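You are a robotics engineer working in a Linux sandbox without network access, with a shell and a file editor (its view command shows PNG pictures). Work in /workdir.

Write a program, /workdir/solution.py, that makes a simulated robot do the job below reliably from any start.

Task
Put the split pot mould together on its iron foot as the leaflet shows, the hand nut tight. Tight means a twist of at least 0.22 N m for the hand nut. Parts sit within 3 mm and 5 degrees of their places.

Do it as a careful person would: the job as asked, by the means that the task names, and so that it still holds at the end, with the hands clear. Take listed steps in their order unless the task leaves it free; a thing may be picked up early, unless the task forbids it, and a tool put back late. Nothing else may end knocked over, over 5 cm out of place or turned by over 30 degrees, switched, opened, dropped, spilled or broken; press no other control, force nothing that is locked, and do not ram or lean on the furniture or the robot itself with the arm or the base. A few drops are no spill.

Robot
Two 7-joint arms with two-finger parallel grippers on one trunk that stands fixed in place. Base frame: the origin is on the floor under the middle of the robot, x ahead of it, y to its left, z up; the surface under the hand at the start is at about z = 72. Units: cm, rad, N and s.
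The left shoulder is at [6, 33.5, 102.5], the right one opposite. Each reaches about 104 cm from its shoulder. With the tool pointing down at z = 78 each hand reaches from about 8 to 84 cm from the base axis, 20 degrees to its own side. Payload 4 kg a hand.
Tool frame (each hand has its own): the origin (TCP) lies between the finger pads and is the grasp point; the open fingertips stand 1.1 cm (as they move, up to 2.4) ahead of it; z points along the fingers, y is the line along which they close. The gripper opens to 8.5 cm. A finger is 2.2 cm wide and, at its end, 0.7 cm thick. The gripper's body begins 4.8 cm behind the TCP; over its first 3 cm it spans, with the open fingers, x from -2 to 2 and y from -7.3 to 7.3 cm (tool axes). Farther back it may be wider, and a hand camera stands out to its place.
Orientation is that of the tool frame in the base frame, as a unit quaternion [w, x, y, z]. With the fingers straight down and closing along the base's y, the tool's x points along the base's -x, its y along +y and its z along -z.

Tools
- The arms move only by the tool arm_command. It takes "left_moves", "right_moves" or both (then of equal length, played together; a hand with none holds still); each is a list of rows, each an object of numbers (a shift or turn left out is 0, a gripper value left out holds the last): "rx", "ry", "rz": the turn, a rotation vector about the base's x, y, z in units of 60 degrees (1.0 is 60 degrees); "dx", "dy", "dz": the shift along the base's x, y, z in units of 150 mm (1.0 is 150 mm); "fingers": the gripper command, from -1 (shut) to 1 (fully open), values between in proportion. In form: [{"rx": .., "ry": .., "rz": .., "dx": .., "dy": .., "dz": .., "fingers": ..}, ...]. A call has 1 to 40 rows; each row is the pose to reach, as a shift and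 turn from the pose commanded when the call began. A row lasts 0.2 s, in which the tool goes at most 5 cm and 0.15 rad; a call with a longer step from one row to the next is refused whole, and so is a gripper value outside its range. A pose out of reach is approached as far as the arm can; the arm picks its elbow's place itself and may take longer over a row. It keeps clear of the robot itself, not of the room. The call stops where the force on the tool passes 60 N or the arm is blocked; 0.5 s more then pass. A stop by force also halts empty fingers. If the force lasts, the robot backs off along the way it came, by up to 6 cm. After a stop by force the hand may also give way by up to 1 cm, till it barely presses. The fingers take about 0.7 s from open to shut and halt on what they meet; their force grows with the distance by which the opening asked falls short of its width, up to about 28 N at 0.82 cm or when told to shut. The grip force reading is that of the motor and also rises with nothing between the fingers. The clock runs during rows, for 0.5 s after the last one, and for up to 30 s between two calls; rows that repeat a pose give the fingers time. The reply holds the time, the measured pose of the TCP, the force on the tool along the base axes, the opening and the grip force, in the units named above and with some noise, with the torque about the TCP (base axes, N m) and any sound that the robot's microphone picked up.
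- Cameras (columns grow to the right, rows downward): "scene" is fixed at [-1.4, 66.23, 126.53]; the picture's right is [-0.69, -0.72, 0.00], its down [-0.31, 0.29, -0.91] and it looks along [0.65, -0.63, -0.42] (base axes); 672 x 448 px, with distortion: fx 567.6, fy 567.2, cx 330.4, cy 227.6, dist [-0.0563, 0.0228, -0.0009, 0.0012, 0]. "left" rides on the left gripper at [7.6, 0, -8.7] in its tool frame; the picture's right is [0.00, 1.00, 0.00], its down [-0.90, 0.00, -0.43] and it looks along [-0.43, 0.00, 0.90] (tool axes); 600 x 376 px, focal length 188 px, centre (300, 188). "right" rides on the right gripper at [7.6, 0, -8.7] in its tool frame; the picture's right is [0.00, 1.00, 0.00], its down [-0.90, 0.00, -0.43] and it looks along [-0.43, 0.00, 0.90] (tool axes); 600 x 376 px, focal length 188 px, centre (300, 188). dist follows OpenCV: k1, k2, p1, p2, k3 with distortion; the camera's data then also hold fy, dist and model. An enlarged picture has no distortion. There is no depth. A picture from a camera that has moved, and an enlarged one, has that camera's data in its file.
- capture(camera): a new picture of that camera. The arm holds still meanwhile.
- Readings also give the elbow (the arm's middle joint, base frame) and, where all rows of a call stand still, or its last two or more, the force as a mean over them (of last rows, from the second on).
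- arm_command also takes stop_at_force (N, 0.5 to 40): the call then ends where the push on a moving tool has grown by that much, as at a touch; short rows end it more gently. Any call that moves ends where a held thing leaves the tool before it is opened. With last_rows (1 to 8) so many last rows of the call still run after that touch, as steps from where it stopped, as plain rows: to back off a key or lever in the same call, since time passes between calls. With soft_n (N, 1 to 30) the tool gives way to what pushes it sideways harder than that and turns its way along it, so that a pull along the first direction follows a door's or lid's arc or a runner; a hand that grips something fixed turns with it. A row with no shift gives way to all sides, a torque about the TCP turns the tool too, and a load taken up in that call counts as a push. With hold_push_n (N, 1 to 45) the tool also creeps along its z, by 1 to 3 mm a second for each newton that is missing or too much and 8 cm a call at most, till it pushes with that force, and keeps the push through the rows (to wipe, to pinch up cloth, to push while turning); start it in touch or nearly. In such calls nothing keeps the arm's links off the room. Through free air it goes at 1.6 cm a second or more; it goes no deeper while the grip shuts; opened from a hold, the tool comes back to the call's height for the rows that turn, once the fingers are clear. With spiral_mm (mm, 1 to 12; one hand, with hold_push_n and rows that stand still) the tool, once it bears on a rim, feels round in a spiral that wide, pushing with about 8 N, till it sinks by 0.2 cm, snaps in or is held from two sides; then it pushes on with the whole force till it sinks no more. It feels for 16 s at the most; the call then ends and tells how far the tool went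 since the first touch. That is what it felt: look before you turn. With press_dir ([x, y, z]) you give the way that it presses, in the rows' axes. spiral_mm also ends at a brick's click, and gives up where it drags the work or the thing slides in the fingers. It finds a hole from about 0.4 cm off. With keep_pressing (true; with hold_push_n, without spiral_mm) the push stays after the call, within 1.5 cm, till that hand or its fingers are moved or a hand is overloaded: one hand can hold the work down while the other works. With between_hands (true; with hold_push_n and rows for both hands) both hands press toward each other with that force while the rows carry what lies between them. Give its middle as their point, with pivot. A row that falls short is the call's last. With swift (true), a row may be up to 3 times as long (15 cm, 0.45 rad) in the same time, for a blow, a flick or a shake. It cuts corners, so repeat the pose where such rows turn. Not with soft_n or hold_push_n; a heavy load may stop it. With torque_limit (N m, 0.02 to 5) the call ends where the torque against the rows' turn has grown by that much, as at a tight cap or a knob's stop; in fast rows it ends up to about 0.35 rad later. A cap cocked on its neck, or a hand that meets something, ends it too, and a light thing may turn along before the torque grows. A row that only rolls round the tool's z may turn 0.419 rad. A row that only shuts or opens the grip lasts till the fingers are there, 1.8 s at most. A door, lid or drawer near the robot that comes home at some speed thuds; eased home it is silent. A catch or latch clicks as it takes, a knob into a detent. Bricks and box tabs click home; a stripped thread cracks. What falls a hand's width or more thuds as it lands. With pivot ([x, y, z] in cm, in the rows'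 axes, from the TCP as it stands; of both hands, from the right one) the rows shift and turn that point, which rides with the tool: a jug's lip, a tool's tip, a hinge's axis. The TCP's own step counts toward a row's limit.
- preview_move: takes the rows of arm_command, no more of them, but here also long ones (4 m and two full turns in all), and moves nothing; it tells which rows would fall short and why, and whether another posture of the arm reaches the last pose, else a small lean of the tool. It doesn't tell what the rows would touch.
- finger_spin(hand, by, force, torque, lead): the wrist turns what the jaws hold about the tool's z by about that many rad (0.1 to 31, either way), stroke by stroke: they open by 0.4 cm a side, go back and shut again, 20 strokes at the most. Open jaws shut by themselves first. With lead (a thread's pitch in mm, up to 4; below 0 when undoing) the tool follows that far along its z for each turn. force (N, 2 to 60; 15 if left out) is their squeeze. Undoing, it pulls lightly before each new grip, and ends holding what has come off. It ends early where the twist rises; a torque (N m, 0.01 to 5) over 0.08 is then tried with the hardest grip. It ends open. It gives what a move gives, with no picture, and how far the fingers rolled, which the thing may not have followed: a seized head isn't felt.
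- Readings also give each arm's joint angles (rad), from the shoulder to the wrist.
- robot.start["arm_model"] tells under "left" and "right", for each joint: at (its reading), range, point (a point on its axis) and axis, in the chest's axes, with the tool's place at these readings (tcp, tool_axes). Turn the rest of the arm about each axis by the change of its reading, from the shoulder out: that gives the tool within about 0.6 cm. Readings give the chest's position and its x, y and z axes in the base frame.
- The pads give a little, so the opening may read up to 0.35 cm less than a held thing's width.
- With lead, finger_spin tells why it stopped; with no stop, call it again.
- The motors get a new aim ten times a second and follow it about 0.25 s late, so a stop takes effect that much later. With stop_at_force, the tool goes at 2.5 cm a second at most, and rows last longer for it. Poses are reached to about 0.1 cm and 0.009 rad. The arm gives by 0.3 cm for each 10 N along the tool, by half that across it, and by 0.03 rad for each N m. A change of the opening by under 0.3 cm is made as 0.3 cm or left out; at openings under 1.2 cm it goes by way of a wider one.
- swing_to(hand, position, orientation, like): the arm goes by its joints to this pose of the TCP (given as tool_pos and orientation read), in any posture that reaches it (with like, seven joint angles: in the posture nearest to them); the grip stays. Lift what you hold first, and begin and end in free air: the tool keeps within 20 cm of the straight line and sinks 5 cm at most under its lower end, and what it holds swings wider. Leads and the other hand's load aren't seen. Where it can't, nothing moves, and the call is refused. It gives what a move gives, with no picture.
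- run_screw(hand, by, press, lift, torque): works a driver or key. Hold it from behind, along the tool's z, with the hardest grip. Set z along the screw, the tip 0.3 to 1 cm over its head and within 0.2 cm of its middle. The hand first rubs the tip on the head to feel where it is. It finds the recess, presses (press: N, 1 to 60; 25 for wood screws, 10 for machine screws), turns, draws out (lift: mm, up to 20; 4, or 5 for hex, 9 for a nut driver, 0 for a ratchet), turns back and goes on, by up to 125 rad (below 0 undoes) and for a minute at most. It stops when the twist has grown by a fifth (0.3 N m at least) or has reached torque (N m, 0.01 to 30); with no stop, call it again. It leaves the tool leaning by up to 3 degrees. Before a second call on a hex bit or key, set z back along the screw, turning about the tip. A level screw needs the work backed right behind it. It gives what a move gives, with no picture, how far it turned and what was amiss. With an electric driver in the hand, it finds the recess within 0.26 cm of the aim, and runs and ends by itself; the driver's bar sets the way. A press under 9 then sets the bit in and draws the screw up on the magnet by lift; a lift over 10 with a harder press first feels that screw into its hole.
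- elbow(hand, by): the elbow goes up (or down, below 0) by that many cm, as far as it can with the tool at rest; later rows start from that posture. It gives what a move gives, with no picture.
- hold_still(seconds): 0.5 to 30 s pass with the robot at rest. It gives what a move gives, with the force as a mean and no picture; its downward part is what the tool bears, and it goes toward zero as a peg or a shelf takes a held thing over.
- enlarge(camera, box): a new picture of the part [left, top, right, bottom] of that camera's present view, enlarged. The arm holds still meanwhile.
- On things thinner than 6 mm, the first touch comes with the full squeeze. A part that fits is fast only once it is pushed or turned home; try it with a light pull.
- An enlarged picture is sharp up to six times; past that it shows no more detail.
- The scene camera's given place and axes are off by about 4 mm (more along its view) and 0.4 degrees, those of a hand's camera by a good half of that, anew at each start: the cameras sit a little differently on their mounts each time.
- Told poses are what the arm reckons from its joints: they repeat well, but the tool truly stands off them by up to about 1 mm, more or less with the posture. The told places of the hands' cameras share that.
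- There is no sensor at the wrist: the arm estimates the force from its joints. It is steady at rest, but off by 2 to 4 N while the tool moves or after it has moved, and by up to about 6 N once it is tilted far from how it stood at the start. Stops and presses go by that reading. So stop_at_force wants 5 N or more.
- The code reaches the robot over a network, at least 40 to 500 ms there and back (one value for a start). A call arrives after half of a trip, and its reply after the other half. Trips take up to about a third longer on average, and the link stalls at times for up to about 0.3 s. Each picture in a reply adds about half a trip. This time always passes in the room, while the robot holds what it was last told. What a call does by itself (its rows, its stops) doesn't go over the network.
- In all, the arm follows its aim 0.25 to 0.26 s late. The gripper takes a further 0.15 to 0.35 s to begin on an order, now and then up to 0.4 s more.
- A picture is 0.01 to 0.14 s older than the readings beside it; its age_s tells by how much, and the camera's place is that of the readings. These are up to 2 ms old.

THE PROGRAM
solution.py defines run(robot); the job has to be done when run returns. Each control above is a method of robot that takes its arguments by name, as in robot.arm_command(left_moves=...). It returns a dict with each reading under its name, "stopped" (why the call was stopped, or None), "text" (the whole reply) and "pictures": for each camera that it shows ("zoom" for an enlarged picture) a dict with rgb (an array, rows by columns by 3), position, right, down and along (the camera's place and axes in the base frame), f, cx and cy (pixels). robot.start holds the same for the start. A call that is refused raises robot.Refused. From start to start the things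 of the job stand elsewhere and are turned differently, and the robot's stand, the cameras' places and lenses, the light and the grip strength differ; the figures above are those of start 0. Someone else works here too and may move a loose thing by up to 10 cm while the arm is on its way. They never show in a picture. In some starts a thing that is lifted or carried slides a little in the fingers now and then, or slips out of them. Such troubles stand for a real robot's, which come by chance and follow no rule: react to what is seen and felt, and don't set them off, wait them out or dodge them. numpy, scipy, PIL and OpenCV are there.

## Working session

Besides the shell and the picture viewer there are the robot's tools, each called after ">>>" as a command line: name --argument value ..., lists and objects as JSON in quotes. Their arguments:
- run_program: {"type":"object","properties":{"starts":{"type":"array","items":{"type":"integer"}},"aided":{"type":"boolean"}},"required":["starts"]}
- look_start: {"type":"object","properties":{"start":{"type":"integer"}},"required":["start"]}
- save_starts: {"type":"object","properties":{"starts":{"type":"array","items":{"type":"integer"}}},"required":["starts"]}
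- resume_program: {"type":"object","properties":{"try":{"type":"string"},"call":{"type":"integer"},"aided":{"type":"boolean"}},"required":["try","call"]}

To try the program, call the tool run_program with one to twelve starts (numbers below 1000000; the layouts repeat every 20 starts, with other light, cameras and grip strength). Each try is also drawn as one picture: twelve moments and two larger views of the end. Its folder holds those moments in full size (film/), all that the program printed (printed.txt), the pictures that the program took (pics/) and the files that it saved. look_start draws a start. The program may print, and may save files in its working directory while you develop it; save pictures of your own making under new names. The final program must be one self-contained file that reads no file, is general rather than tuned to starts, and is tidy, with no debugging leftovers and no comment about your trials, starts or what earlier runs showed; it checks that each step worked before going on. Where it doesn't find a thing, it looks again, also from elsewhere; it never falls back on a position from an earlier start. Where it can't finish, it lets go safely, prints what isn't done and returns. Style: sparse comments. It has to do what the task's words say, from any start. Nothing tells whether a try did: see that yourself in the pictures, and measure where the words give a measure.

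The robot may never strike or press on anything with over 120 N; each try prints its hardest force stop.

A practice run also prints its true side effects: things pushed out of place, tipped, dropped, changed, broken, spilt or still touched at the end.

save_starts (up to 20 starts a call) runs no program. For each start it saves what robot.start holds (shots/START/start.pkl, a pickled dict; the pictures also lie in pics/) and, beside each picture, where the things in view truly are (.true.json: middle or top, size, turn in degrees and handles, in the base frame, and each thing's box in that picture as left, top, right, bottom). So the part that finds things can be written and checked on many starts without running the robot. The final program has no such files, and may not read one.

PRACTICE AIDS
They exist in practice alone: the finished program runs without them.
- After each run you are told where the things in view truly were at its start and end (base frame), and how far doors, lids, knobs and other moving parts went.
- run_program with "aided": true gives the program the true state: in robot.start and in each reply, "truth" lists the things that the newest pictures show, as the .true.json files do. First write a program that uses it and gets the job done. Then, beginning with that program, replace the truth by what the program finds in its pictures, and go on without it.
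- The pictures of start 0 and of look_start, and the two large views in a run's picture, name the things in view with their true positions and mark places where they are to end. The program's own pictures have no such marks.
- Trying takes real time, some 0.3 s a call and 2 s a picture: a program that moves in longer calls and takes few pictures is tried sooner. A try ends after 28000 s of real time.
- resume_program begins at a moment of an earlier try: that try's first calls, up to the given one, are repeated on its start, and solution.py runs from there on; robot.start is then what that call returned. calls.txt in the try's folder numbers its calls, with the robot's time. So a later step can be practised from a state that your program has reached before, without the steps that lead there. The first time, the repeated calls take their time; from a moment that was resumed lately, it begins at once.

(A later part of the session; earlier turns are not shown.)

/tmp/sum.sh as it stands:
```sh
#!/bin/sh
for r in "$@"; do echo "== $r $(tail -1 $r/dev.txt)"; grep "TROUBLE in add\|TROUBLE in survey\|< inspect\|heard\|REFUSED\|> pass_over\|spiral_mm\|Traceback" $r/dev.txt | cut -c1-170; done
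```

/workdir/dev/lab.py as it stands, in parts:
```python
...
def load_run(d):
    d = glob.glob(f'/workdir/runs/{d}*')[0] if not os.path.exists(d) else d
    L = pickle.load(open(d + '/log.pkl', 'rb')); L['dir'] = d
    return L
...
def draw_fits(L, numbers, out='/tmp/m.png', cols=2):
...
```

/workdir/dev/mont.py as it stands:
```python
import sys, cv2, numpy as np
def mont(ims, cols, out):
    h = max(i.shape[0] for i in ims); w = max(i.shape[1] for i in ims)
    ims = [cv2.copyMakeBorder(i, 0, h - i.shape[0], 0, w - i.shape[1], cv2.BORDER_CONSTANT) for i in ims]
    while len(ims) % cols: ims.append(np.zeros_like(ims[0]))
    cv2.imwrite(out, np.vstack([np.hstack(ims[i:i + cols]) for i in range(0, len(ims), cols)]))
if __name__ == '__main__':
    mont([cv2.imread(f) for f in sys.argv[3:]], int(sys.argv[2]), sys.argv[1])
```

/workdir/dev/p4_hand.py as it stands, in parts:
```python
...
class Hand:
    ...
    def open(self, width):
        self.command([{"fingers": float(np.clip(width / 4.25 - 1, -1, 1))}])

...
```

>>> run_program --starts '[121,122,123,125,126,127,128,130,131,132,133,134]'

```text
start 121: the program ran to its end; ended at 579 s after 184 calls; force stops 0; side effects: none; picture: runs/023_start121/film.png
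truly, at the start (base frame, cm): iron mould foot middle [44.3, -4.5, 77.8], turned 163.0 degrees; dovetailed core middle [45.5, -16.8, 75.5], turned -97.0 degrees; wide mould cheek middle [58.7, -2.9, 75.5], turned -143.0 degrees; wide mould cheek middle [47.0, 21.4, 75.6], turned 167.0 degrees; narrow mould cheek middle [61.5, -11.6, 75.5], turned 153.0 degrees; narrow mould cheek middle [52.5, -20.7, 75.5], turned -132.0 degrees; clamp plate middle [55.4, 10.0, 72.8], turned 159.0 degrees; hand nut middle [43.0, 11.4, 72.8], turned 28.0 degrees; spray head of the water sprayer middle [65.8, -47.3, 83.1], turned -100.0 degrees; blank plywood tag middle [49.6, 29.9, 72.1], turned -101.0 degrees; small bristle brush middle [67.0, -35.0, 73.7], turned 105.0 degrees; rubber stamp middle [44.0, 44.0, 75.9], turned 90.0 degrees; water sprayer middle [65.5, -49.0, 79.8], turned -100.0 degrees; leaflet middle [77.1, 12.9, 85.3], turned -90.0 degrees; sanding block middle [72.0, -19.0, 73.5], turned 80.0 degrees
truly, at the end (base frame, cm): iron mould foot middle [44.3, -4.5, 77.8], turned 163.0 degrees; dovetailed core middle [44.3, -4.5, 77.1], turned -107.0 degrees; wide mould cheek middle [41.0, -3.6, 77.1], turned 164.0 degrees; wide mould cheek middle [47.6, -5.5, 77.1], turned -16.0 degrees; narrow mould cheek middle [45.2, -1.2, 77.1], turned 74.0 degrees; narrow mould cheek middle [43.3, -7.8, 77.1], turned -106.0 degrees; clamp plate middle [44.3, -4.5, 81.4], turned 130.0 degrees; hand nut middle [44.3, -4.5, 83.1], turned -29.0 degrees; spray head of the water sprayer middle [65.8, -47.3, 83.1], turned -100.0 degrees; trigger of the sprayer middle [66.2, -45.1, 89.1], turned to -0.0 degrees (shut 0.0, open 20.0); rubber stamp middle [44.0, 44.0, 75.9], turned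 90.0 degrees; water sprayer middle [65.5, -49.0, 79.8], turned -100.0 degrees; ink pad middle [48.0, 57.0, 72.8], turned -90.0 degrees; blank plywood tag middle [49.6, 29.9, 72.1], turned -101.0 degrees; small bristle brush middle [67.0, -35.0, 73.7], turned 105.0 degrees
truly, parts that move: trigger of the sprayer turns from 0 (shut) to 20 (open) degrees: -0 at the start, -0 to -0 on the way, -0 at the end
The mould is together and the hand nut is tight.

start 122: the program ran to its end; ended at 618 s after 206 calls; force stops 0; side effects: none; picture: runs/023_start122/film.png
truly, at the start (base frame, cm): iron mould foot middle [47.6, 3.7, 77.8], turned -17.0 degrees; dovetailed core middle [41.3, -11.9, 75.5], turned -20.0 degrees; wide mould cheek middle [50.8, 15.2, 75.5], turned -89.0 degrees; wide mould cheek middle [51.0, 25.6, 75.5], turned 154.0 degrees; narrow mould cheek middle [48.4, -12.2, 75.5], turned -64.0 degrees; narrow mould cheek middle [57.0, -13.2, 75.5], turned 52.0 degrees; clamp plate middle [37.6, 17.4, 72.8], turned 82.0 degrees; hand nut middle [34.5, 37.4, 72.8], turned 41.0 degrees; leaflet middle [68.8, 17.4, 85.3], turned -88.0 degrees; blank plywood tag middle [43.0, 34.0, 72.1], turned -90.0 degrees; trigger of the sprayer middle [61.2, -40.1, 89.1], turned to -0.0 degrees (shut 0.0, open 20.0); spray head of the water sprayer middle [60.8, -42.3, 83.1], turned -100.0 degrees; sanding block middle [67.0, -14.0, 73.5], turned 80.0 degrees; rubber stamp middle [39.0, 49.0, 75.9], turned 90.0 degrees; small bristle brush middle [62.0, -30.0, 73.7], turned 105.0 degrees
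truly, at the end (base frame, cm): iron mould foot middle [39.3, 2.8, 77.8], turned -19.0 degrees; dovetailed core middle [39.3, 2.8, 77.1], turned -22.0 degrees; wide mould cheek middle [42.6, 1.5, 77.1], turned -23.0 degrees; wide mould cheek middle [36.2, 4.1, 77.1], turned 158.0 degrees; narrow mould cheek middle [38.1, -0.4, 77.1], turned -112.0 degrees; narrow mould cheek middle [40.6, 6.0, 77.1], turned 68.0 degrees; clamp plate middle [39.3, 2.9, 81.4], turned 74.0 degrees; hand nut middle [39.3, 2.8, 83.1], turned -23.0 degrees; spray head of the water sprayer middle [60.8, -42.3, 83.1], turned -100.0 degrees; trigger of the sprayer middle [61.2, -40.1, 89.1], turned to -0.0 degrees (shut 0.0, open 20.0); rubber stamp middle [39.0, 49.0, 75.9], turned 90.0 degrees; water sprayer middle [60.5, -44.0, 79.8], turned -100.0 degrees; blank plywood tag middle [43.0, 34.0, 72.1], turned -90.0 degrees; ink pad middle [43.0, 62.0, 72.8], turned -90.0 degrees; small bristle brush middle [62.0, -30.0, 73.7], turned 105.0 degrees
truly, parts that move: trigger of the sprayer turns from 0 (shut) to 20 (open) degrees: -0 at the start, -0 to -0 on the way, -0 at the end
The mould is together and the hand nut is tight.

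start 123: the program ran to its end; ended at 574 s after 182 calls; force stops 0; side effects: none; picture: runs/023_start123/film.png
truly, at the start (base frame, cm): iron mould foot middle [54.8, -3.2, 77.8], turned 162.0 degrees; dovetailed core middle [69.7, -19.7, 75.5], turned 161.0 degrees; wide mould cheek middle [68.6, 10.4, 75.5], turned -52.0 degrees; wide mould cheek middle [58.7, 15.5, 75.5], turned -4.0 degrees; narrow mould cheek middle [54.9, -20.2, 75.5], turned -165.0 degrees; narrow mould cheek middle [69.4, -7.9, 75.5], turned 67.0 degrees; clamp plate middle [51.1, 11.9, 72.8], turned -92.0 degrees; hand nut middle [69.7, 23.7, 72.8], turned -169.0 degrees; blank plywood tag middle [58.0, 29.0, 72.1], turned -90.0 degrees; rubber stamp middle [54.0, 44.0, 75.9], turned 90.0 degrees; leaflet middle [88.6, 14.0, 85.3], turned -79.0 degrees
truly, at the end (base frame, cm): iron mould foot middle [54.8, -3.2, 77.8], turned 162.0 degrees; dovetailed core middle [54.8, -3.2, 77.1], turned 161.0 degrees; wide mould cheek middle [51.6, -2.0, 77.1], turned 161.0 degrees; wide mould cheek middle [58.2, -4.3, 77.1], turned -18.0 degrees; narrow mould cheek middle [53.7, -6.4, 77.1], turned -108.0 degrees; narrow mould cheek middle [55.9, 0.1, 77.1], turned 72.0 degrees; clamp plate middle [54.8, -3.1, 81.4], turned -102.0 degrees; hand nut middle [54.8, -3.2, 83.1], turned 124.0 degrees; rubber stamp middle [54.0, 44.0, 75.9], turned 90.0 degrees; spray head of the water sprayer middle [75.8, -47.3, 83.1], turned -100.0 degrees; trigger of the sprayer middle [76.2, -45.1, 89.1], turned to -0.0 degrees (shut 0.0, open 20.0); ink pad middle [58.0, 57.0, 72.8], turned -90.0 degrees; blank plywood tag middle [58.0, 29.0, 72.1], turned -90.0 degrees;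 water sprayer middle [75.5, -49.0, 79.8], turned -100.0 degrees
truly, parts that move: trigger of the sprayer turns from 0 (shut) to 20 (open) degrees: -0 at the start, -0 to -0 on the way, -0 at the end
The mould is together and the hand nut is tight.

start 125: the program ran to its end; ended at 644 s after 189 calls; force stops 0; side effects: none; picture: runs/023_start125/film.png
truly, at the start (base frame, cm): iron mould foot middle [46.0, 4.7, 77.8], turned -90.0 degrees; dovetailed core middle [33.4, -6.0, 75.5], turned 46.0 degrees; wide mould cheek middle [56.3, 14.9, 75.5], turned -3.0 degrees; wide mould cheek middle [45.8, 25.7, 75.5], turned 19.0 degrees; narrow mould cheek middle [42.3, -10.5, 75.5], turned 46.0 degrees; narrow mould cheek middle [57.8, -11.0, 75.5], turned -52.0 degrees; clamp plate middle [36.1, 22.7, 72.8], turned 104.0 degrees; hand nut middle [51.2, 37.0, 72.8], turned 178.0 degrees; blank plywood tag middle [43.0, 39.0, 72.1], turned -90.0 degrees; leaflet middle [73.2, 19.8, 85.3], turned -88.0 degrees; rubber stamp middle [39.0, 54.0, 75.9], turned 90.0 degrees; trigger of the sprayer middle [61.2, -35.1, 89.1], turned to -0.0 degrees (shut 0.0, open 20.0); spray head of the water sprayer middle [60.8, -37.3, 83.1], turned -100.0 degrees; sanding block middle [67.0, -9.0, 73.5], turned 80.0 degrees; small bristle brush middle [62.0, -25.0, 73.7], turned 105.0 degrees
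truly, at the end (base frame, cm): iron mould foot middle [45.9, 4.7, 77.8], turned -90.0 degrees; dovetailed core middle [45.9, 4.7, 77.1], turned 91.0 degrees; wide mould cheek middle [42.4, 4.6, 77.1], turned -179.0 degrees; wide mould cheek middle [49.3, 4.7, 77.1], turned 0.0 degrees; narrow mould cheek middle [45.9, 8.1, 77.1], turned 89.0 degrees; narrow mould cheek middle [45.9, 1.2, 77.1], turned -90.0 degrees; clamp plate middle [45.9, 4.6, 81.4], turned 75.0 degrees; hand nut middle [45.9, 4.7, 83.1], turned 120.0 degrees; spray head of the water sprayer middle [60.8, -37.3, 83.1], turned -100.0 degrees; trigger of the sprayer middle [61.2, -35.1, 89.1], turned to -0.0 degrees (shut 0.0, open 20.0); rubber stamp middle [39.0, 54.0, 75.9], turned 90.0 degrees; water sprayer middle [60.5, -39.0, 79.8], turned -100.0 degrees; blank plywood tag middle [43.0, 39.0, 72.1], turned -90.0 degrees; ink pad middle [43.0, 67.0, 72.8], turned -90.0 degrees; small bristle brush middle [62.0, -25.0, 73.7], turned 105.0 degrees
truly, parts that move: trigger of the sprayer turns from 0 (shut) to 20 (open) degrees: -0 at the start, -0 to -0 on the way, -0 at the end
The mould is together and the hand nut is tight.

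start 126: the program ran to its end; ended at 557 s after 187 calls; force stops 0; side effects: none; picture: runs/023_start126/film.png
truly, at the start (base frame, cm): iron mould foot middle [62.6, 6.0, 77.8], turned -136.0 degrees; dovetailed core middle [57.9, -16.5, 75.5], turned 80.0 degrees; wide mould cheek middle [65.8, 19.0, 75.5], turned -86.0 degrees; wide mould cheek middle [67.6, 38.6, 75.5], turned -56.0 degrees; narrow mould cheek middle [49.1, -6.9, 75.5], turned 83.0 degrees; narrow mould cheek middle [70.7, -12.4, 75.5], turned -64.0 degrees; clamp plate middle [49.5, 19.9, 72.8], turned 0.0 degrees; hand nut middle [60.4, 29.8, 72.8], turned 74.0 degrees; blank plywood tag middle [58.0, 39.0, 72.1], turned -90.0 degrees; rubber stamp middle [54.0, 54.0, 75.9], turned 90.0 degrees; trigger of the sprayer middle [76.2, -35.1, 89.1], turned to -0.0 degrees (shut 0.0, open 20.0); spray head of the water sprayer middle [75.8, -37.3, 83.1], turned -100.0 degrees
truly, at the end (base frame, cm): iron mould foot middle [62.6, 6.0, 77.8], turned -136.0 degrees; dovetailed core middle [62.6, 6.0, 77.1], turned 133.0 degrees; wide mould cheek middle [65.2, 8.3, 77.1], turned 43.0 degrees; wide mould cheek middle [60.1, 3.7, 77.1], turned -137.0 degrees; narrow mould cheek middle [60.3, 8.5, 77.1], turned 133.0 degrees; narrow mould cheek middle [64.9, 3.4, 77.1], turned -48.0 degrees; clamp plate middle [62.6, 5.9, 81.4], turned 0.0 degrees; hand nut middle [62.6, 6.0, 83.1], turned 32.0 degrees; rubber stamp middle [54.0, 54.0, 75.9], turned 90.0 degrees; spray head of the water sprayer middle [75.8, -37.3, 83.1], turned -100.0 degrees; blank plywood tag middle [58.0, 39.0, 72.1], turned -90.0 degrees; trigger of the sprayer middle [76.2, -35.1, 89.1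], turned to -0.0 degrees (shut 0.0, open 20.0); ink pad middle [57.9, 67.0, 72.8], turned -90.0 degrees; water sprayer middle [75.5, -39.0, 79.8], turned -100.0 degrees
truly, parts that move: trigger of the sprayer turns from 0 (shut) to 20 (open) degrees: -0 at the start, -0 to -0 on the way, -0 at the end
The mould is together and the hand nut is tight.

start 127: the program ran to its end; ended at 731 s after 247 calls; force stops 0; side effects: none; picture: runs/023_start127/film.png
truly, at the start (base frame, cm): iron mould foot middle [54.7, -12.0, 77.8], turned 0.0 degrees; dovetailed core middle [40.8, 7.9, 75.5], turned -22.0 degrees; wide mould cheek middle [54.6, 21.1, 75.5], turned -59.0 degrees; wide mould cheek middle [34.6, 34.6, 75.5], turned 13.0 degrees; narrow mould cheek middle [33.3, -11.5, 75.5], turned -70.0 degrees; narrow mould cheek middle [53.5, -0.4, 75.5], turned -104.0 degrees; clamp plate middle [35.1, 21.1, 72.8], turned 151.0 degrees; hand nut middle [40.2, 0.1, 72.8], turned -42.0 degrees; trigger of the sprayer middle [61.2, -35.1, 89.1], turned to -0.0 degrees (shut 0.0, open 20.0); spray head of the water sprayer middle [60.8, -37.3, 83.1], turned -100.0 degrees; small bristle brush middle [62.0, -25.0, 73.7], turned 105.0 degrees; sanding block middle [67.0, -9.0, 73.5], turned 80.0 degrees; leaflet middle [74.4, 21.5, 85.3], turned -101.0 degrees; water sprayer middle [60.5, -39.0, 79.8], turned -100.0 degrees; blank plywood tag middle [43.0, 39.0, 72.1], turned -90.0 degrees
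truly, at the end (base frame, cm): iron mould foot middle [54.6, -12.0, 77.8], turned 0.0 degrees; dovetailed core middle [54.6, -12.0, 77.1], turned -88.0 degrees; wide mould cheek middle [51.2, -12.1, 77.1], turned -179.0 degrees; wide mould cheek middle [58.0, -11.9, 77.1], turned 1.0 degrees; narrow mould cheek middle [54.7, -15.4, 77.1], turned -89.0 degrees; narrow mould cheek middle [54.5, -8.5, 77.1], turned 92.0 degrees; clamp plate middle [54.6, -11.9, 81.4], turned 120.0 degrees; hand nut middle [54.6, -12.0, 83.1], turned -88.0 degrees; spray head of the water sprayer middle [60.8, -37.3, 83.1], turned -100.0 degrees; trigger of the sprayer middle [61.2, -35.1, 89.1], turned to -0.0 degrees (shut 0.0, open 20.0); rubber stamp middle [39.0, 54.0, 75.9], turned 90.0 degrees; water sprayer middle [60.5, -39.0, 79.8], turned -100.0 degrees; blank plywood tag middle [43.0, 39.0, 72.1], turned -90.0 degrees; ink pad middle [42.9, 67.0, 72.8], turned -90.0 degrees; small bristle brush middle [62.0, -25.0, 73.7], turned 105.0 degrees
truly, parts that move: trigger of the sprayer turns from 0 (shut) to 20 (open) degrees: -0 at the start, -0 to -0 on the way, -0 at the end
The mould is together and the hand nut is tight.

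start 128: the program ran to its end; ended at 587 s after 217 calls; force stops 0; side effects: none; picture: runs/023_start128/film.png
truly, at the start (base frame, cm): iron mould foot middle [48.6, -1.6, 77.8], turned -110.0 degrees; dovetailed core middle [47.3, -26.1, 75.5], turned -170.0 degrees; wide mould cheek middle [63.0, -4.4, 75.5], turned 87.0 degrees; wide mould cheek middle [55.6, 17.4, 75.5], turned -75.0 degrees; narrow mould cheek middle [49.3, -14.8, 75.5], turned -55.0 degrees; narrow mould cheek middle [56.2, -18.2, 75.5], turned 7.0 degrees; clamp plate middle [44.5, 13.9, 72.8], turned -14.0 degrees; hand nut middle [66.6, 15.2, 72.8], turned -95.0 degrees; blank plywood tag middle [53.0, 29.0, 72.1], turned -90.0 degrees; trigger of the sprayer middle [71.2, -45.1, 89.1], turned to -0.0 degrees (shut 0.0, open 20.0)
truly, at the end (base frame, cm): iron mould foot middle [48.6, -1.6, 77.8], turned -110.0 degrees; dovetailed core middle [48.6, -1.6, 77.1], turned -112.0 degrees; wide mould cheek middle [45.4, -0.4, 77.1], turned 158.0 degrees; wide mould cheek middle [51.7, -2.8, 77.1], turned -22.0 degrees; narrow mould cheek middle [47.3, -4.8, 77.1], turned -112.0 degrees; narrow mould cheek middle [49.9, 1.6, 77.1], turned 68.0 degrees; clamp plate middle [48.6, -1.6, 81.4], turned -46.0 degrees; hand nut middle [48.6, -1.6, 83.1], turned -149.0 degrees; spray head of the water sprayer middle [70.8, -47.3, 83.1], turned -100.0 degrees; rubber stamp middle [49.0, 44.0, 75.9], turned 90.0 degrees; trigger of the sprayer middle [71.2, -45.1, 89.1], turned to -0.0 degrees (shut 0.0, open 20.0); ink pad middle [53.0, 57.0, 72.8], turned -90.0 degrees; water sprayer middle [70.5, -49.0, 79.8], turned -100.0 degrees; blank plywood tag middle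 [53.0, 29.0, 72.1], turned -90.0 degrees; small bristle brush middle [72.0, -35.0, 73.7], turned 105.0 degrees
truly, parts that move: trigger of the sprayer turns from 0 (shut) to 20 (open) degrees: -0 at the start, -0 to -0 on the way, -0 at the end
The mould is together and the hand nut is tight.

start 130: the program ran to its end; ended at 998 s after 374 calls; force stops 0; side effects: none; picture: runs/023_start130/film.png
truly, at the start (base frame, cm): iron mould foot middle [63.5, 7.6, 77.8], turned -93.0 degrees; dovetailed core middle [49.6, 18.5, 75.5], turned 130.0 degrees; wide mould cheek middle [62.0, 25.4, 75.5], turned 1.0 degrees; wide mould cheek middle [67.9, 42.3, 75.5], turned 61.0 degrees; narrow mould cheek middle [73.5, -4.8, 75.5], turned -33.0 degrees; narrow mould cheek middle [49.8, -2.2, 75.5], turned -42.0 degrees; clamp plate middle [50.1, 27.6, 72.8], turned 79.0 degrees; hand nut middle [66.4, 34.3, 72.8], turned 126.0 degrees; trigger of the sprayer middle [76.2, -30.1, 89.1], turned to -0.0 degrees (shut 0.0, open 20.0); spray head of the water sprayer middle [75.8, -32.3, 83.1], turned -100.0 degrees; small bristle brush middle [77.0, -20.0, 73.7], turned 105.0 degrees; blank plywood tag middle [58.0, 44.0, 72.1], turned -90.0 degrees; water sprayer middle [75.5, -34.0, 79.8], turned -100.0 degrees; rubber stamp middle [54.0, 59.0, 75.9], turned 90.0 degrees; sanding block middle [82.0, -4.0, 73.5], turned 80.0 degrees
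truly, at the end (base frame, cm): iron mould foot middle [63.5, 7.6, 77.8], turned -93.0 degrees; dovetailed core middle [63.5, 7.6, 77.1], turned 87.0 degrees; wide mould cheek middle [63.4, 4.1, 77.1], turned -93.0 degrees; wide mould cheek middle [63.8, 11.0, 77.1], turned 86.0 degrees; narrow mould cheek middle [60.1, 7.8, 77.1], turned 176.0 degrees; narrow mould cheek middle [67.0, 7.3, 77.1], turned -4.0 degrees; clamp plate middle [63.5, 7.6, 81.4], turned 56.0 degrees; hand nut middle [63.5, 7.6, 83.1], turned 37.0 degrees; rubber stamp middle [54.0, 59.0, 75.9], turned 90.0 degrees; blank plywood tag middle [58.0, 44.0, 72.1], turned -90.0 degrees; spray head of the water sprayer middle [75.8, -32.3, 83.1], turned -100.0 degrees; trigger of the sprayer middle [76.2, -30.1, 89.1], turned to -0.0 degrees (shut 0.0, open 20.0); water sprayer middle [75.5, -34.0, 79.8], turned -100.0 degrees; ink pad middle [57.9, 72.0, 72.8], turned -90.0 degrees
truly, parts that move: trigger of the sprayer turns from 0 (shut) to 20 (open) degrees: -0 at the start, -0 to -0 on the way, -0 at the end
The mould is together and the hand nut is tight.

start 131: the program ran to its end; ended at 690 s after 210 calls; force stops 0; side effects: none; picture: runs/023_start131/film.png
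truly, at the start (base frame, cm): iron mould foot middle [56.9, -10.3, 77.8], turned 80.0 degrees; dovetailed core middle [51.9, -24.0, 75.5], turned 73.0 degrees; wide mould cheek middle [65.7, 9.0, 75.5], turned -154.0 degrees; wide mould cheek middle [63.4, 21.8, 75.5], turned 37.0 degrees; narrow mould cheek middle [49.8, 2.6, 75.5], turned -115.0 degrees; narrow mould cheek middle [58.6, 3.0, 75.5], turned -82.0 degrees; clamp plate middle [50.6, 11.3, 72.8], turned 100.0 degrees; hand nut middle [43.2, -9.8, 72.8], turned 86.0 degrees; blank plywood tag middle [53.0, 29.0, 72.1], turned -90.0 degrees; rubber stamp middle [49.0, 44.0, 75.9], turned 90.0 degrees; trigger of the sprayer middle [71.2, -45.1, 89.1], turned to -0.0 degrees (shut 0.0, open 20.0); spray head of the water sprayer middle [70.8, -47.3, 83.1], turned -100.0 degrees; small bristle brush middle [72.0, -35.0, 73.7], turned 105.0 degrees; sanding block middle [77.0, -19.0, 73.5], turned 80.0 degrees; water sprayer middle [70.5, -49.0, 79.8], turned -100.0 degrees; ink pad middle [53.0, 57.0, 72.8], turned -90.0 degrees
truly, at the end (base frame, cm): iron mould foot middle [56.9, -10.3, 77.8], turned 80.0 degrees; dovetailed core middle [56.9, -10.4, 77.1], turned 80.0 degrees; wide mould cheek middle [53.5, -9.7, 77.1], turned 170.0 degrees; wide mould cheek middle [60.4, -11.0, 77.1], turned -10.0 degrees; narrow mould cheek middle [57.5, -7.0, 77.1], turned 80.0 degrees; narrow mould cheek middle [56.3, -13.7, 77.1], turned -100.0 degrees; clamp plate middle [56.9, -10.4, 81.4], turned 82.0 degrees; hand nut middle [56.9, -10.3, 83.1], turned 57.0 degrees; spray head of the water sprayer middle [70.8, -47.3, 83.1], turned -100.0 degrees; rubber stamp middle [49.0, 44.0, 75.9], turned 90.0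 degrees; trigger of the sprayer middle [71.2, -45.1, 89.1], turned to -0.0 degrees (shut 0.0, open 20.0); ink pad middle [53.0, 57.0, 72.8], turned -90.0 degrees; water sprayer middle [70.5, -49.0, 79.8], turned -100.0 degrees; blank plywood tag middle [53.0, 29.0, 72.1], turned -90.0 degrees; small bristle brush middle [72.0, -35.0, 73.7], turned 105.0 degrees
truly, parts that move: trigger of the sprayer turns from 0 (shut) to 20 (open) degrees: -0 at the start, -0 to -0 on the way, -0 at the end
The mould is together and the hand nut is tight.

start 132: the program ran to its end; ended at 597 s after 186 calls; force stops 0; side effects: none; picture: runs/023_start132/film.png
truly, at the start (base frame, cm): iron mould foot middle [55.3, -8.5, 77.8], turned -100.0 degrees; dovetailed core middle [43.3, -8.6, 75.5], turned -176.0 degrees; wide mould cheek middle [58.9, 8.0, 75.5], turned -84.0 degrees; wide mould cheek middle [44.0, 18.5, 75.5], turned -2.0 degrees; narrow mould cheek middle [63.2, -19.0, 75.5], turned -80.0 degrees; narrow mould cheek middle [63.2, -28.7, 75.5], turned -89.0 degrees; clamp plate middle [46.7, 6.2, 72.8], turned -56.0 degrees; hand nut middle [66.2, -2.3, 72.8], turned -26.0 degrees; blank plywood tag middle [53.0, 24.0, 72.1], turned -90.0 degrees; rubber stamp middle [49.0, 39.0, 75.9], turned 90.0 degrees
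truly, at the end (base frame, cm): iron mould foot middle [55.3, -8.6, 77.8], turned -100.0 degrees; dovetailed core middle [55.3, -8.6, 77.1], turned 171.0 degrees; wide mould cheek middle [58.7, -9.1, 77.1], turned -10.0 degrees; wide mould cheek middle [51.9, -8.0, 77.1], turned 171.0 degrees; narrow mould cheek middle [55.9, -5.1, 77.1], turned 80.0 degrees; narrow mould cheek middle [54.8, -11.9, 77.1], turned -100.0 degrees; clamp plate middle [55.3, -8.5, 81.4], turned -56.0 degrees; hand nut middle [55.3, -8.6, 83.1], turned -60.0 degrees; spray head of the water sprayer middle [70.8, -52.3, 83.1], turned -100.0 degrees; rubber stamp middle [49.0, 39.0, 75.9], turned 90.0 degrees; trigger of the sprayer middle [71.2, -50.1, 89.1], turned to -0.0 degrees (shut 0.0, open 20.0); ink pad middle [53.0, 52.0, 72.8], turned -90.0 degrees; water sprayer middle [70.5, -54.0, 79.8], turned -100.0 degrees; blank plywood tag middle [53.0, 24.0, 72.1], turned -90.0 degrees; small bristle brush middle [72.0, -40.0, 73.7], turned 105.0 degrees; kitchen scale tare button middle [46.4, 74.5, 73.9], slid to -0.0 (shut 0.0, open 0.2)
truly, parts that move: trigger of the sprayer turns from 0 (shut) to 20 (open) degrees: -0 at the start, -0 to -0 on the way, -0 at the end; kitchen scale tare button slides from 0 (shut) to 2 (open) mm: -0 at the start, -0 to -0 on the way, -0 at the end
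The mould is together and the hand nut is tight.

start 133: the program ran to its end; ended at 530 s after 182 calls; force stops 0; side effects: none; picture: runs/023_start133/film.png
truly, at the start (base frame, cm): iron mould foot middle [37.7, 1.7, 77.8], turned 6.0 degrees; dovetailed core middle [55.9, -13.8, 75.5], turned -160.0 degrees; wide mould cheek middle [55.7, 15.6, 75.5], turned -89.0 degrees; wide mould cheek middle [49.6, 22.2, 75.5], turned 87.0 degrees; narrow mould cheek middle [51.2, -1.7, 75.5], turned 160.0 degrees; narrow mould cheek middle [45.0, -18.9, 75.5], turned -53.0 degrees; clamp plate middle [37.4, 16.3, 72.8], turned -156.0 degrees; hand nut middle [49.8, 8.3, 72.8], turned -165.0 degrees; blank plywood tag middle [43.0, 34.0, 72.1], turned -90.0 degrees; leaflet middle [73.7, 16.7, 85.3], turned -94.0 degrees; trigger of the sprayer middle [61.2, -40.1, 89.1], turned to -0.0 degrees (shut 0.0, open 20.0); spray head of the water sprayer middle [60.8, -42.3, 83.1], turned -100.0 degrees; sanding block middle [67.0, -14.0, 73.5], turned 80.0 degrees; rubber stamp middle [39.0, 49.0, 75.9], turned 90.0 degrees; small bristle brush middle [62.0, -30.0, 73.7], turned 105.0 degrees
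truly, at the end (base frame, cm): iron mould foot middle [37.7, 1.7, 77.8], turned 6.0 degrees; dovetailed core middle [37.6, 1.7, 77.1], turned -175.0 degrees; wide mould cheek middle [38.0, -1.7, 77.1], turned -85.0 degrees; wide mould cheek middle [37.3, 5.1, 77.1], turned 95.0 degrees; narrow mould cheek middle [34.3, 1.4, 77.1], turned -175.0 degrees; narrow mould cheek middle [41.2, 2.0, 77.1], turned 5.0 degrees; clamp plate middle [37.7, 1.7, 81.4], turned 172.0 degrees; hand nut middle [37.7, 1.7, 83.1], turned 147.0 degrees; spray head of the water sprayer middle [60.8, -42.3, 83.1], turned -100.0 degrees; trigger of the sprayer middle [61.2, -40.1, 89.1], turned to -0.0 degrees (shut 0.0, open 20.0); rubber stamp middle [39.0, 49.0, 75.9], turned 90.0 degrees; water sprayer middle [60.5, -44.0, 79.8], turned -100.0 degrees; blank plywood tag middle [43.0, 34.0, 72.1], turned -90.0 degrees; ink pad middle [43.0, 62.0, 72.8], turned -90.0 degrees; small bristle brush middle [62.0, -30.0, 73.7], turned 105.0 degrees
truly, parts that move: trigger of the sprayer turns from 0 (shut) to 20 (open) degrees: -0 at the start, -0 to -0 on the way, -0 at the end
The mould is together and the hand nut is tight.

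start 134: the program ran to its end; ended at 788 s after 277 calls; force stops 0; side effects: none; picture: runs/023_start134/film.png
truly, at the start (base frame, cm): iron mould foot middle [58.4, -1.3, 77.8], turned -89.0 degrees; dovetailed core middle [53.8, -12.0, 75.5], turned -162.0 degrees; wide mould cheek middle [62.0, 18.1, 75.5], turned -145.0 degrees; wide mould cheek middle [50.9, 20.9, 75.5], turned -173.0 degrees; narrow mould cheek middle [68.4, -7.0, 75.5], turned -22.0 degrees; narrow mould cheek middle [45.1, -13.2, 75.5], turned -173.0 degrees; clamp plate middle [46.3, 1.2, 72.8], turned 75.0 degrees; hand nut middle [43.7, 24.3, 72.8], turned 89.0 degrees; blank plywood tag middle [53.0, 34.0, 72.1], turned -90.0 degrees; trigger of the sprayer middle [71.2, -40.1, 89.1], turned to -0.0 degrees (shut 0.0, open 20.0); spray head of the water sprayer middle [70.8, -42.3, 83.1], turned -100.0 degrees; rubber stamp middle [49.0, 49.0, 75.9], turned 90.0 degrees
truly, at the end (base frame, cm): iron mould foot middle [58.4, -1.3, 77.8], turned -89.0 degrees; dovetailed core middle [58.3, -1.3, 77.1], turned -180.0 degrees; wide mould cheek middle [58.3, 2.1, 77.1], turned 92.0 degrees; wide mould cheek middle [58.4, -4.9, 77.1], turned -90.0 degrees; narrow mould cheek middle [61.7, -1.4, 77.1], turned 1.0 degrees; narrow mould cheek middle [54.9, -1.4, 77.1], turned -179.0 degrees; clamp plate middle [58.3, -1.3, 81.4], turned 75.0 degrees; hand nut middle [58.4, -1.3, 83.1], turned -1.0 degrees; spray head of the water sprayer middle [70.8, -42.3, 83.1], turned -100.0 degrees; rubber stamp middle [49.0, 49.0, 75.9], turned 90.0 degrees; trigger of the sprayer middle [71.2, -40.1, 89.1], turned to -0.0 degrees (shut 0.0, open 20.0); blank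 plywood tag middle [53.0, 34.0, 72.1], turned -90.0 degrees; ink pad middle [53.0, 62.0, 72.8], turned -90.0 degrees; water sprayer middle [70.5, -44.0, 79.8], turned -100.0 degrees
truly, parts that move: trigger of the sprayer turns from 0 (shut) to 20 (open) degrees: -0 at the start, -0 to -0 on the way, -0 at the end
The mould is together and the hand nut is tight.
```

```bash
cd /workdir/runs; /tmp/sum.sh 023_start1* | cut -c1-150; for r in 023_*; do echo $r $(grep "finger_spin" $r/dev.txt | sed "s/.*'torque': \([0-9.]*\).*\] *F.*rolled=\([0-9.]*\).*/\1:\2/" | tr '\n' ' '); done
```

```text
== 023_start121 [184 579s] cpu 24.765543761
== 023_start122 [206 618s] cpu 31.444082115
[23 55s] TROUBLE in add the iron foot isn't where it was seen
[196 394s]    cmd2 l {'spiral_mm': 4, 'hold_push_n': 10, 'press_dir': [0, 0, -1]} [39.31  2.81 85.78] F [ 0.6  1.6 -3.3] M [-0.18  0.03  0.07] w 3.31 
== 023_start123 [182 573s] cpu 23.957761047
== 023_start125 [189 644s] cpu 23.432256324
[42 117s]    cmd2 r {'spiral_mm': 4, 'hold_push_n': 10, 'press_dir': [0, 0, -1]} [45.91  4.68 81.  ] F [-0.2 -0.2  0.2] M [-0.07  0.02 -0.01] w 4.79 j
[83 208s]    cmd2 r {'spiral_mm': 4, 'hold_push_n': 10, 'press_dir': [0, 0, -1]} [45.99  1.31 80.2 ] F [ 0.4 -0.6  0.6] M [-0.05  0.03  0.02] w 3.6 j7
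== 023_start126 [187 557s] cpu 23.283546723
[176 340s]    cmd2 l {'spiral_mm': 4, 'hold_push_n': 10, 'press_dir': [0, 0, -1]} [62.66  6.03 85.51] F [ 0.8  0.  -1. ] M [ 0.14 -0.41 -0.25] w 3.15 
== 023_start127 [247 731s] cpu 33.638923315
[112 247s] TROUBLE in add the wide cheek doesn't sit in the fingers as it should
[162 360s] TROUBLE in add the wide cheek doesn't sit in the fingers as it should
== 023_start128 [217 587s] cpu 31.000907302
[102 186s] TROUBLE in add the wide cheek doesn't sit in the fingers as it should
== 023_start130 [374 998s] cpu 50.341286619
[154 330s]    cmd2 l {'spiral_mm': 4, 'hold_push_n': 10, 'press_dir': [0, 0, -1]} [65.08  3.53 82.41] F [-0.8  0.6 -0.3] M [-0.02  0.08 -0.03] w 2.91 
[155 330s] TROUBLE in add the wide cheek doesn't sit in the fingers as it should
[224 461s]    cmd14 l  [64.84 20.08 87.7 ] F [ 0.   0.3 -1.6] M [ 0.03 -0.01 -0.01] w 0.0 j7 1.967 STOP stopped in row 7 (left hand): the held thing l
[224 461s] TROUBLE in add the hand nut slipped out of the fingers
[242 502s] < inspect cpu 1.1 suspect nut [73.41 37.59 73.57] yaw 178.6 lean 180.0 -> nut [73.39 37.35 73.74] yaw -152.0 lean 178.0 up [ 0.03  0.02 -1.
[252 520s] > pass_over left
[267 562s]    cmd24 r  [ 55.52 -14.11  95.59] F [-0.2  0.2  0.2] M [ 0.06 -0.09 -0.11] w 0.0 j7 -0.044 STOP stopped in row 9 (right hand): the held th
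[267 562s] TROUBLE in add the hand nut slipped out of the fingers
[285 602s] < inspect cpu 1.0 suspect nut [56.66 -4.02 71.87] yaw 8.9 lean 0.0 -> nut [56.6  -4.1  71.98] yaw 7.7 lean 3.5 up [-0.02 -0.06  1.  ]
[298 628s] TROUBLE in add the hand nut slipped out of the fingers
[316 670s] < inspect cpu 1.1 suspect nut [56.83  3.39 71.87] yaw 31.4 lean 0.0 -> nut [56.9   3.37 73.74] yaw -146.3 lean 179.5 up [ 0.01  0.   -1.  ]
[327 691s] > pass_over left
== 023_start131 [210 690s] cpu 50.178639706
[30 84s] TROUBLE in add the fingers met something beside the core
[48 140s] < inspect cpu 3.9 suspect core [ 45.89 -22.64  71.92] yaw 65.5 lean 0.0 -> core [ 45.95 -22.63  72.  ] yaw 65.5 lean 0.1 up [0. 0. 1.]
== 023_start132 [186 597s] cpu 31.566523492
== 023_start133 [182 530s] cpu 29.96371277
== 023_start134 [277 788s] cpu 88.752002066
[54 117s] TROUBLE in add the narrow cheek slipped out of the fingers
[72 169s] < inspect cpu 32.3 suspect narrow [ 49.64 -13.43  71.91] yaw -173.2 lean 0.0 -> narrow [ 49.35 -13.6   72.01] yaw -173.5 lean 0.2 up [-0.  0
[201 438s]    cmd13 l  [58.92 11.11 87.67] F [0.  0.5 0.7] M [-0.09  0.12  0.07] w 0.0 j7 1.468 STOP stopped in row 6 (left hand): the held thing left
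[201 438s] TROUBLE in add the hand nut slipped out of the fingers
[219 480s] < inspect cpu 1.2 suspect nut [66.73  9.66 73.58] yaw -63.2 lean 90.0 -> nut [66.75  9.68 73.57] yaw -63.6 lean 90.2 up [ 0.97  0.25 -0.  ]
[230 502s] > pass_over left
023_start121 0.15:12.497 0.15:12.497 0.15:12.497 0.15:0.035 0.36:0.192
023_start122 0.15:12.497 0.15:12.497 0.15:12.497 0.15:0.384 0.36:0.017
023_start123 0.15:12.497 0.15:12.497 0.15:12.497 0.15:0.209 0.36:0.192
023_start125 0.15:12.497 0.15:12.497 0.15:12.497 0.15:0.367 0.36:0.035
023_start126 0.15:12.497 0.15:12.497 0.15:12.497 0.15:0.367 0.36:0.297
023_start127 0.15:12.497 0.15:12.497 0.15:12.497 0.15:0.367 0.36:0.192
023_start128 0.15:12.497 0.15:12.497 0.15:12.497 0.15:0.384 0.36:0.192
023_start130 0.15:12.497 0.15:12.497 0.15:12.497 0.15:0.192 0.36:0.192
023_start131 0.15:12.497 0.15:12.497 0.15:12.497 0.15:0.035 0.36:0.035
023_start132 0.15:12.497 0.15:12.497 0.15:12.497 0.15:0.192 0.36:0.035
023_start133 0.15:12.497 0.15:12.497 0.15:12.497 0.15:0.209 0.36:0.297
023_start134 0.15:12.497 0.15:12.497 0.15:12.497 0.15:0.489 0.36:0.017
```

```bash
cd /workdir/runs; grep -n "" 023_start134/dev.txt | sed -n '/\[5[0-9] 11/,/\[7[3-4] /p' | grep -v "TEXT\|search\|^[0-9]*:      " | cut -c1-175 | awk '!/fit\/<listcomp>/ || n++<8' | head -40; echo; grep -B22 -A14 "TROUBLE in add the wide" 023_start130/dev.txt | grep -v "TEXT" | sed 's/F \[[^]]*\] M \[[^]]*\]//' | cut -c1-200
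```

```text
79:[50 110s]    cmd3 r  [ 45.11 -13.31  82.08] F [-0.8 -1.1  0.5] M [ 0.11 -0.19  0.1 ] w 4.99 j7 -0.202 
80:[51 112s]    cmd8 r {'stop_at_force': 8} [ 45.11 -13.3   78.6 ] F [-1.  -0.7 -0.6] M [ 0.02 -0.32  0.18] w 4.99 j7 -0.19 
81:[52 114s]    cmd1 r  [ 45.11 -13.28  78.63] F [-0.9 -0.6 -0.6] M [ 0.04 -0.32  0.17] w 3.6 j7 -0.19 
82:[53 115s]    cmd3 r  [ 45.14 -13.26  79.66] F [-0.4 -1.8 -1. ] M [ 0.23 -0.25 -0.21] w 3.6 j7 -0.182 
83:[54 117s]    cmd8 r  [ 55.   -13.31  79.64] F [-0.2 -1.5 -1.3] M [ 0.05 -0.05  0.14] w 0.0 j7 -0.124 STOP stopped in row 6 (right hand): the held thing left the tool; the c
84:[54 117s] TROUBLE in add the narrow cheek slipped out of the fingers
85:[54 117s] > survey
86:[55 122s]    cmd21 r  [ 43.95 -46.   105.92] F [-0.7 -0.2 -0.2] M [ 0.05 -0.29  0.05] w 0.0 j7 2.162 
87:[56 126s]    cmd16 l  [ 45.99  27.96 103.98] F [-0.2 -1.2 -0.4] M [ 0.16 -0.16 -0.08] w 8.52 j7 2.459 
88:[58 129s]    cmd12 l  [ 57.92  11.95 103.94] F [ 0.7 -1.1  0.8] M [0.17 0.2  0.09] w 8.52 j7 2.337 
89:[60 133s]    cmd17 l  [ 43.96  45.95 105.92] F [ 0.3 -0.5  0. ] M [ 0.15  0.09 -0.17] w 8.52 j7 1.838 
90:[61 137s]    cmd16 r  [ 45.97 -19.99 103.94] F [-0.7 -0.2  0.3] M [-0.01 -0.37  0.02] w 0.0 j7 2.691 
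91:[63 140s]    cmd12 r  [ 57.99  -6.01 103.9 ] F [-0.2 -0.1 -0.9] M [ 0.05 -0.27  0.04] w 0.0 j7 2.529 
93:[64 140s] fit/find_foot/survey v[19, 20, 21, 22] foot [58.65 -1.07 71.91] yaw 90.5 lean 0.0 support 0.60
100:[64 140s] sighting narrow [61.93 -1.03 73.51] yaw 0.4 lean 0.0 0.05
101:[64 140s] sighting narrow [54.26 -0.43 73.51] yaw -135.6 lean 0.0 0.02
102:[64 140s] sighting narrow [59.68 -5.28 73.51] yaw -39.2 lean 0.0 0.01
103:[64 140s] sighting narrow [ 49.64 -13.48  71.91] yaw -173.3 lean 0.0 0.47
104:[64 140s] sighting narrow [ 49.64 -13.43  71.91] yaw -173.2 lean 0.0 0.47
105:[64 140s] sighting narrow [ 49.47 -13.42  71.91] yaw -177.8 lean 0.0 0.45
106:[64 140s] sighting narrow [71.68 -9.   73.71] yaw -126.8 lean 90.0 0.12
107:[64 140s] sighting narrow [73.22 -7.01 73.49] yaw 80.4 lean 90.0 0.08
108:[64 140s] sighting narrow [73.09 -8.59 73.49] yaw -148.9 lean 90.0 0.12
109:[64 140s] > inspect
110:[65 158s]    cmd11 r  [42.46 -9.87 98.9 ] F [ 0.   0.1 -0.1] M [ 0.06 -0.16 -0.08] w 0.0 j7 1.981 
111:[67 161s]    cmd14 r  [ 49.63 -19.44  98.93] F [ 0.1  0.2 -0.1] M [-0.06  0.07  0.04] w 0.0 j7 1.255 
112:[69 164s]    cmd12 r  [54.75 -7.32 98.9 ] F [ 0.5  1.  -1. ] M [-0.09 -0.05  0.13] w 0.0 j7 0.428 
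113:[71 169s]    cmd19 r  [ 54.45 -19.86  98.92] F [-0.5  0.1 -0.3] M [0.   0.08 0.02] w 0.0 j7 -0.963 
114:[72 169s] fit/identify/inspect v[23, 24, 25, 26] narrow [ 51.42 -13.72  73.51] yaw -140.9 lean 89.2 support 0.44
115:[72 169s] fit/identify/inspect v[23, 24, 25, 26] narrow [ 51.06 -15.32  73.28] yaw -52.0 lean 86.9 support 0.38
116:[72 169s] fit/identify/inspect v[23, 24, 25, 26] narrow [ 47.56 -12.75  73.66] yaw 51.0 lean 85.9 support 0.41
117:[72 169s] fit/identify/inspect v[23, 24, 25, 26] narrow [ 49.35 -13.6   72.01] yaw -173.5 lean 0.2 support 0.79
118:[72 169s] fit/identify/inspect v[23, 24, 25, 26] narrow [ 52.79 -16.74  74.02] yaw 53.7 lean 82.1 support 0.39
119:[72 169s] fit/identify/inspect v[23, 24, 25, 26] narrow [ 51.17 -13.31  72.34] yaw -170.9 lean 16.6 support 0.56
120:[72 169s] fit/identify/inspect v[23, 24, 25, 26] narrow [ 50.58 -11.86  72.45] yaw -176.5 lean 17.3 support 0.50
121:[72 169s] fit/identify/inspect v[23, 24, 25, 26] narrow [ 48.23 -11.97  72.35] yaw -172.7 lean 15.9 support 0.57
122:[72 169s] fit/identify/inspect v[23, 24, 25, 26] narrow [ 48.28 -15.36  72.48] yaw -174.8 lean 17.3 support 0.56
123:[72 169s] fit/identify/inspect v[23, 24, 25, 26] narrow [ 50.37 -15.55  72.65] yaw -170.8 lean 18.5 support 0.56
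124:[72 169s] fit/identify/inspect v[23, 24, 25, 26] narrow [ 47.47 -13.79  72.51] yaw -174.6 lean 15.7 support 0.60
125:[72 169s] fit/identify/inspect v[23, 24, 25, 26] narrow [ 47.46 -13.43  72.48] yaw -173.8 lean 15.8 support 0.62

[143 303s]    cmd3 l  [61.99 27.31 82.05]  w 4.48 j7 -1.405 
[144 305s]    cmd7 l {'stop_at_force': 8} [61.98 27.29 79.22]  w 4.48 j7 -1.391 
[145 306s]    cmd1 l  [61.98 27.3  79.25]  w 3.07 j7 -1.391 
[146 308s]    cmd3 l  [62.   27.34 80.21]  w 3.07 j7 -1.396 
[147 309s]    cmd2 l  [63.82 26.44 80.16]  w 3.07 j7 -1.422 
[148 311s]    cmd10 l  [63.81 26.44 92.02]  w 3.07 j7 -1.475 
[148 311s] > check_load left
[149 311s] fit/check_load/g v[48] wide [63.9  24.59 84.8 ] yaw 0.7 lean 0.2 support 0.96
[149 311s] < check_load cpu 0.1 load [-1.812, 0.058, 7.229] axis [-0.009, -0.0, -1.0] x [-0.004, 1.0, -0.0]
[149 311s] > insert left
[150 316s]    cmd18 l  [65.28  4.02 91.43]  w 3.07 j7 -0.365 
[150 316s] > check_load left
[151 316s] fit/check_load/g v[49] wide [63.42  4.09 84.25] yaw -93.4 lean 0.2 support 0.92
[151 316s] < check_load cpu 0.1 load [-1.772, 0.046, 7.206] axis [-0.012, 0.001, -1.0] x [-0.005, 1.0, 0.001]
[152 316s] fit/check_mould/insert v[50] foot [63.58  7.68 71.89] yaw 86.6 lean 0.1 support 0.62
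[153 320s]    cmd33 l {'stop_at_force': 7} [65.25  4.   87.89]  w 2.94 j7 -0.363 STOP stopped in row 16 (left hand): the force on the tool changed by as much as was asked; the commanded pose now l
[154 330s]    cmd2 l {'spiral_mm': 4, 'hold_push_n': 10, 'press_dir': [0, 0, -1]} [65.08  3.53 82.41]  w 2.91 j7 -0.367 STOP stopped in row 2 (left hand): it sank and bears again, or is held from two 
[154 330s] > check_load left
[155 330s] fit/check_load/g v[51] wide [62.19  3.72 75.33] yaw -100.2 lean 4.8 support 0.94
[155 330s] TROUBLE in check_load the wide cheek doesn't sit in the fingers as it should
[155 330s] TROUBLE in insert the wide cheek doesn't sit in the fingers as it should
[155 330s] TROUBLE in add the wide cheek doesn't sit in the fingers as it should
[155 330s] > set_down left
[156 336s]    cmd25 l  [61.71 27.45 81.16]  w 2.91 j7 -1.578 
[157 339s]    cmd8 l {'stop_at_force': 6} [61.73 27.43 79.33]  w 2.91 j7 -1.573 STOP stopped in row 7 (left hand): the force on the tool changed by as much as was asked; the commanded pose now li
[157 339s] > release left
[158 340s]    cmd1 l  [61.73 27.43 79.33]  w 3.84 j7 -1.573 
[159 342s]    cmd7 l  [61.75 27.46 87.69]  w 3.84 j7 -1.599 
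[159 342s] > survey
[160 347s]    cmd23 l  [52.52 27.79 97.12]  w 3.84 j7 0.944 
[161 352s]    cmd19 l  [ 45.96  28.05 103.89]  w 3.84 j7 2.796 
[163 355s]    cmd12 l  [ 57.95  12.03 103.9 ]  w 3.84 j7 2.506 
[165 359s]    cmd17 l  [ 43.99  46.04 105.85]  w 3.84 j7 2.082 
[166 363s]    cmd16 r  [ 45.81 -19.98 103.81]  w 4.51 j7 2.646 
[168 366s]    cmd12 r  [ 58.04  -6.02 103.96]  w 4.51 j7 2.482 
[169 366s] search foot [63.6   7.7  71.87] yaw 87.1 lean 0.0 0.65
```

```bash
cd /workdir/runs; for r in 01[6-9]* 02*; do [ -f $r/dev.txt ] && awk -v r=$r '/> inspect/{best=0;second=0} /fit\/identify/{for(i=1;i<=NF;i++) if($i=="support") s=$(i+1); if(s>best) best=s} /< inspect/{k=$7; res=($NF=="None")?"None":"ok"; printf "%s:%s:%.2f ", k, res, best}' $r/dev.txt; done | tr ' ' '\n' | sort | awk -F: '{a[$1":"$2]=a[$1":"$2]" "$3} END{for(k in a) print k, a[k]}'; cat > /tmp/t13.py <<'E'
exec(open('/workdir/dev/lab.py').read())
L=load_run('023_start130')
draw_fits(L,[45,46,50,51])
E
python /tmp/t13.py; grep -n "sight" 023_start130/dev.txt | sed -n 14,22p | cut -c1-150
```

```text
suspect:ok  0.58 0.58 0.58 0.58 0.60 0.61 0.63 0.63 0.64 0.65 0.66 0.67 0.67 0.79 0.80 0.80 0.80 0.81 0.81 0.82 0.83 0.83 0.85 0.85 0.86 0.86 0.87 0.87 0.87 0.88 0.88 0.88 0.89 0.89 0.91 0.91 0.92 0.92 0.92 0.92 0.92 0.93 0.93 0.94 0.95 0.95 0.95 0.96 0.96 0.96 0.96 0.96 0.96 0.97 0.97 0.97 0.98 0.99
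suspect:None  0.11 0.12 0.12 0.14 0.19 0.19 0.20 0.21 0.21 0.22 0.24 0.25 0.25 0.25 0.25 0.26 0.27 0.27 0.32 0.32 0.33 0.34 0.35 0.39 0.40 0.40 0.41 0.41 0.41 0.42 0.42 0.42 0.42 0.43 0.43 0.43 0.43 0.44 0.45 0.46 0.46 0.47 0.47 0.57 0.64 0.64 0.64 0.65 0.65 0.65 0.65 0.65 0.65 0.66 0.66 0.66 0.66 0.66 0.66 0.66 0.66 0.66 0.66 0.67 0.67 0.68 0.76 0.76 0.80 0.81 0.82 0.82 0.83 0.83 0.83 0.84 0.86 0.86
184:[116 258s] > sight left
186:[118 261s] fit/measure/sight v[38] foot [63.53  7.68 71.93] yaw 87.6 lean 0.1 support 0.88
187:[119 261s] fit/measure/sight v[39] core [63.58  7.65 73.67] yaw -2.6 lean 0.1 support 0.89
188:[119 261s] < sight cpu 0.2 seat [63.719, 11.081, 73.474] 87.43
217:[136 291s] > sight left
219:[138 295s] fit/measure/sight v[45] foot [63.54  7.73 72.1 ] yaw 87.1 lean 0.5 support 0.84
220:[139 295s] fit/measure/sight v[46] core [63.6   7.7  73.65] yaw -3.4 lean 0.2 support 0.92
221:[139 295s] < sight cpu 0.3 seat [63.372, 4.27, 73.474] -93.38
277:[170 371s] > sight left
```

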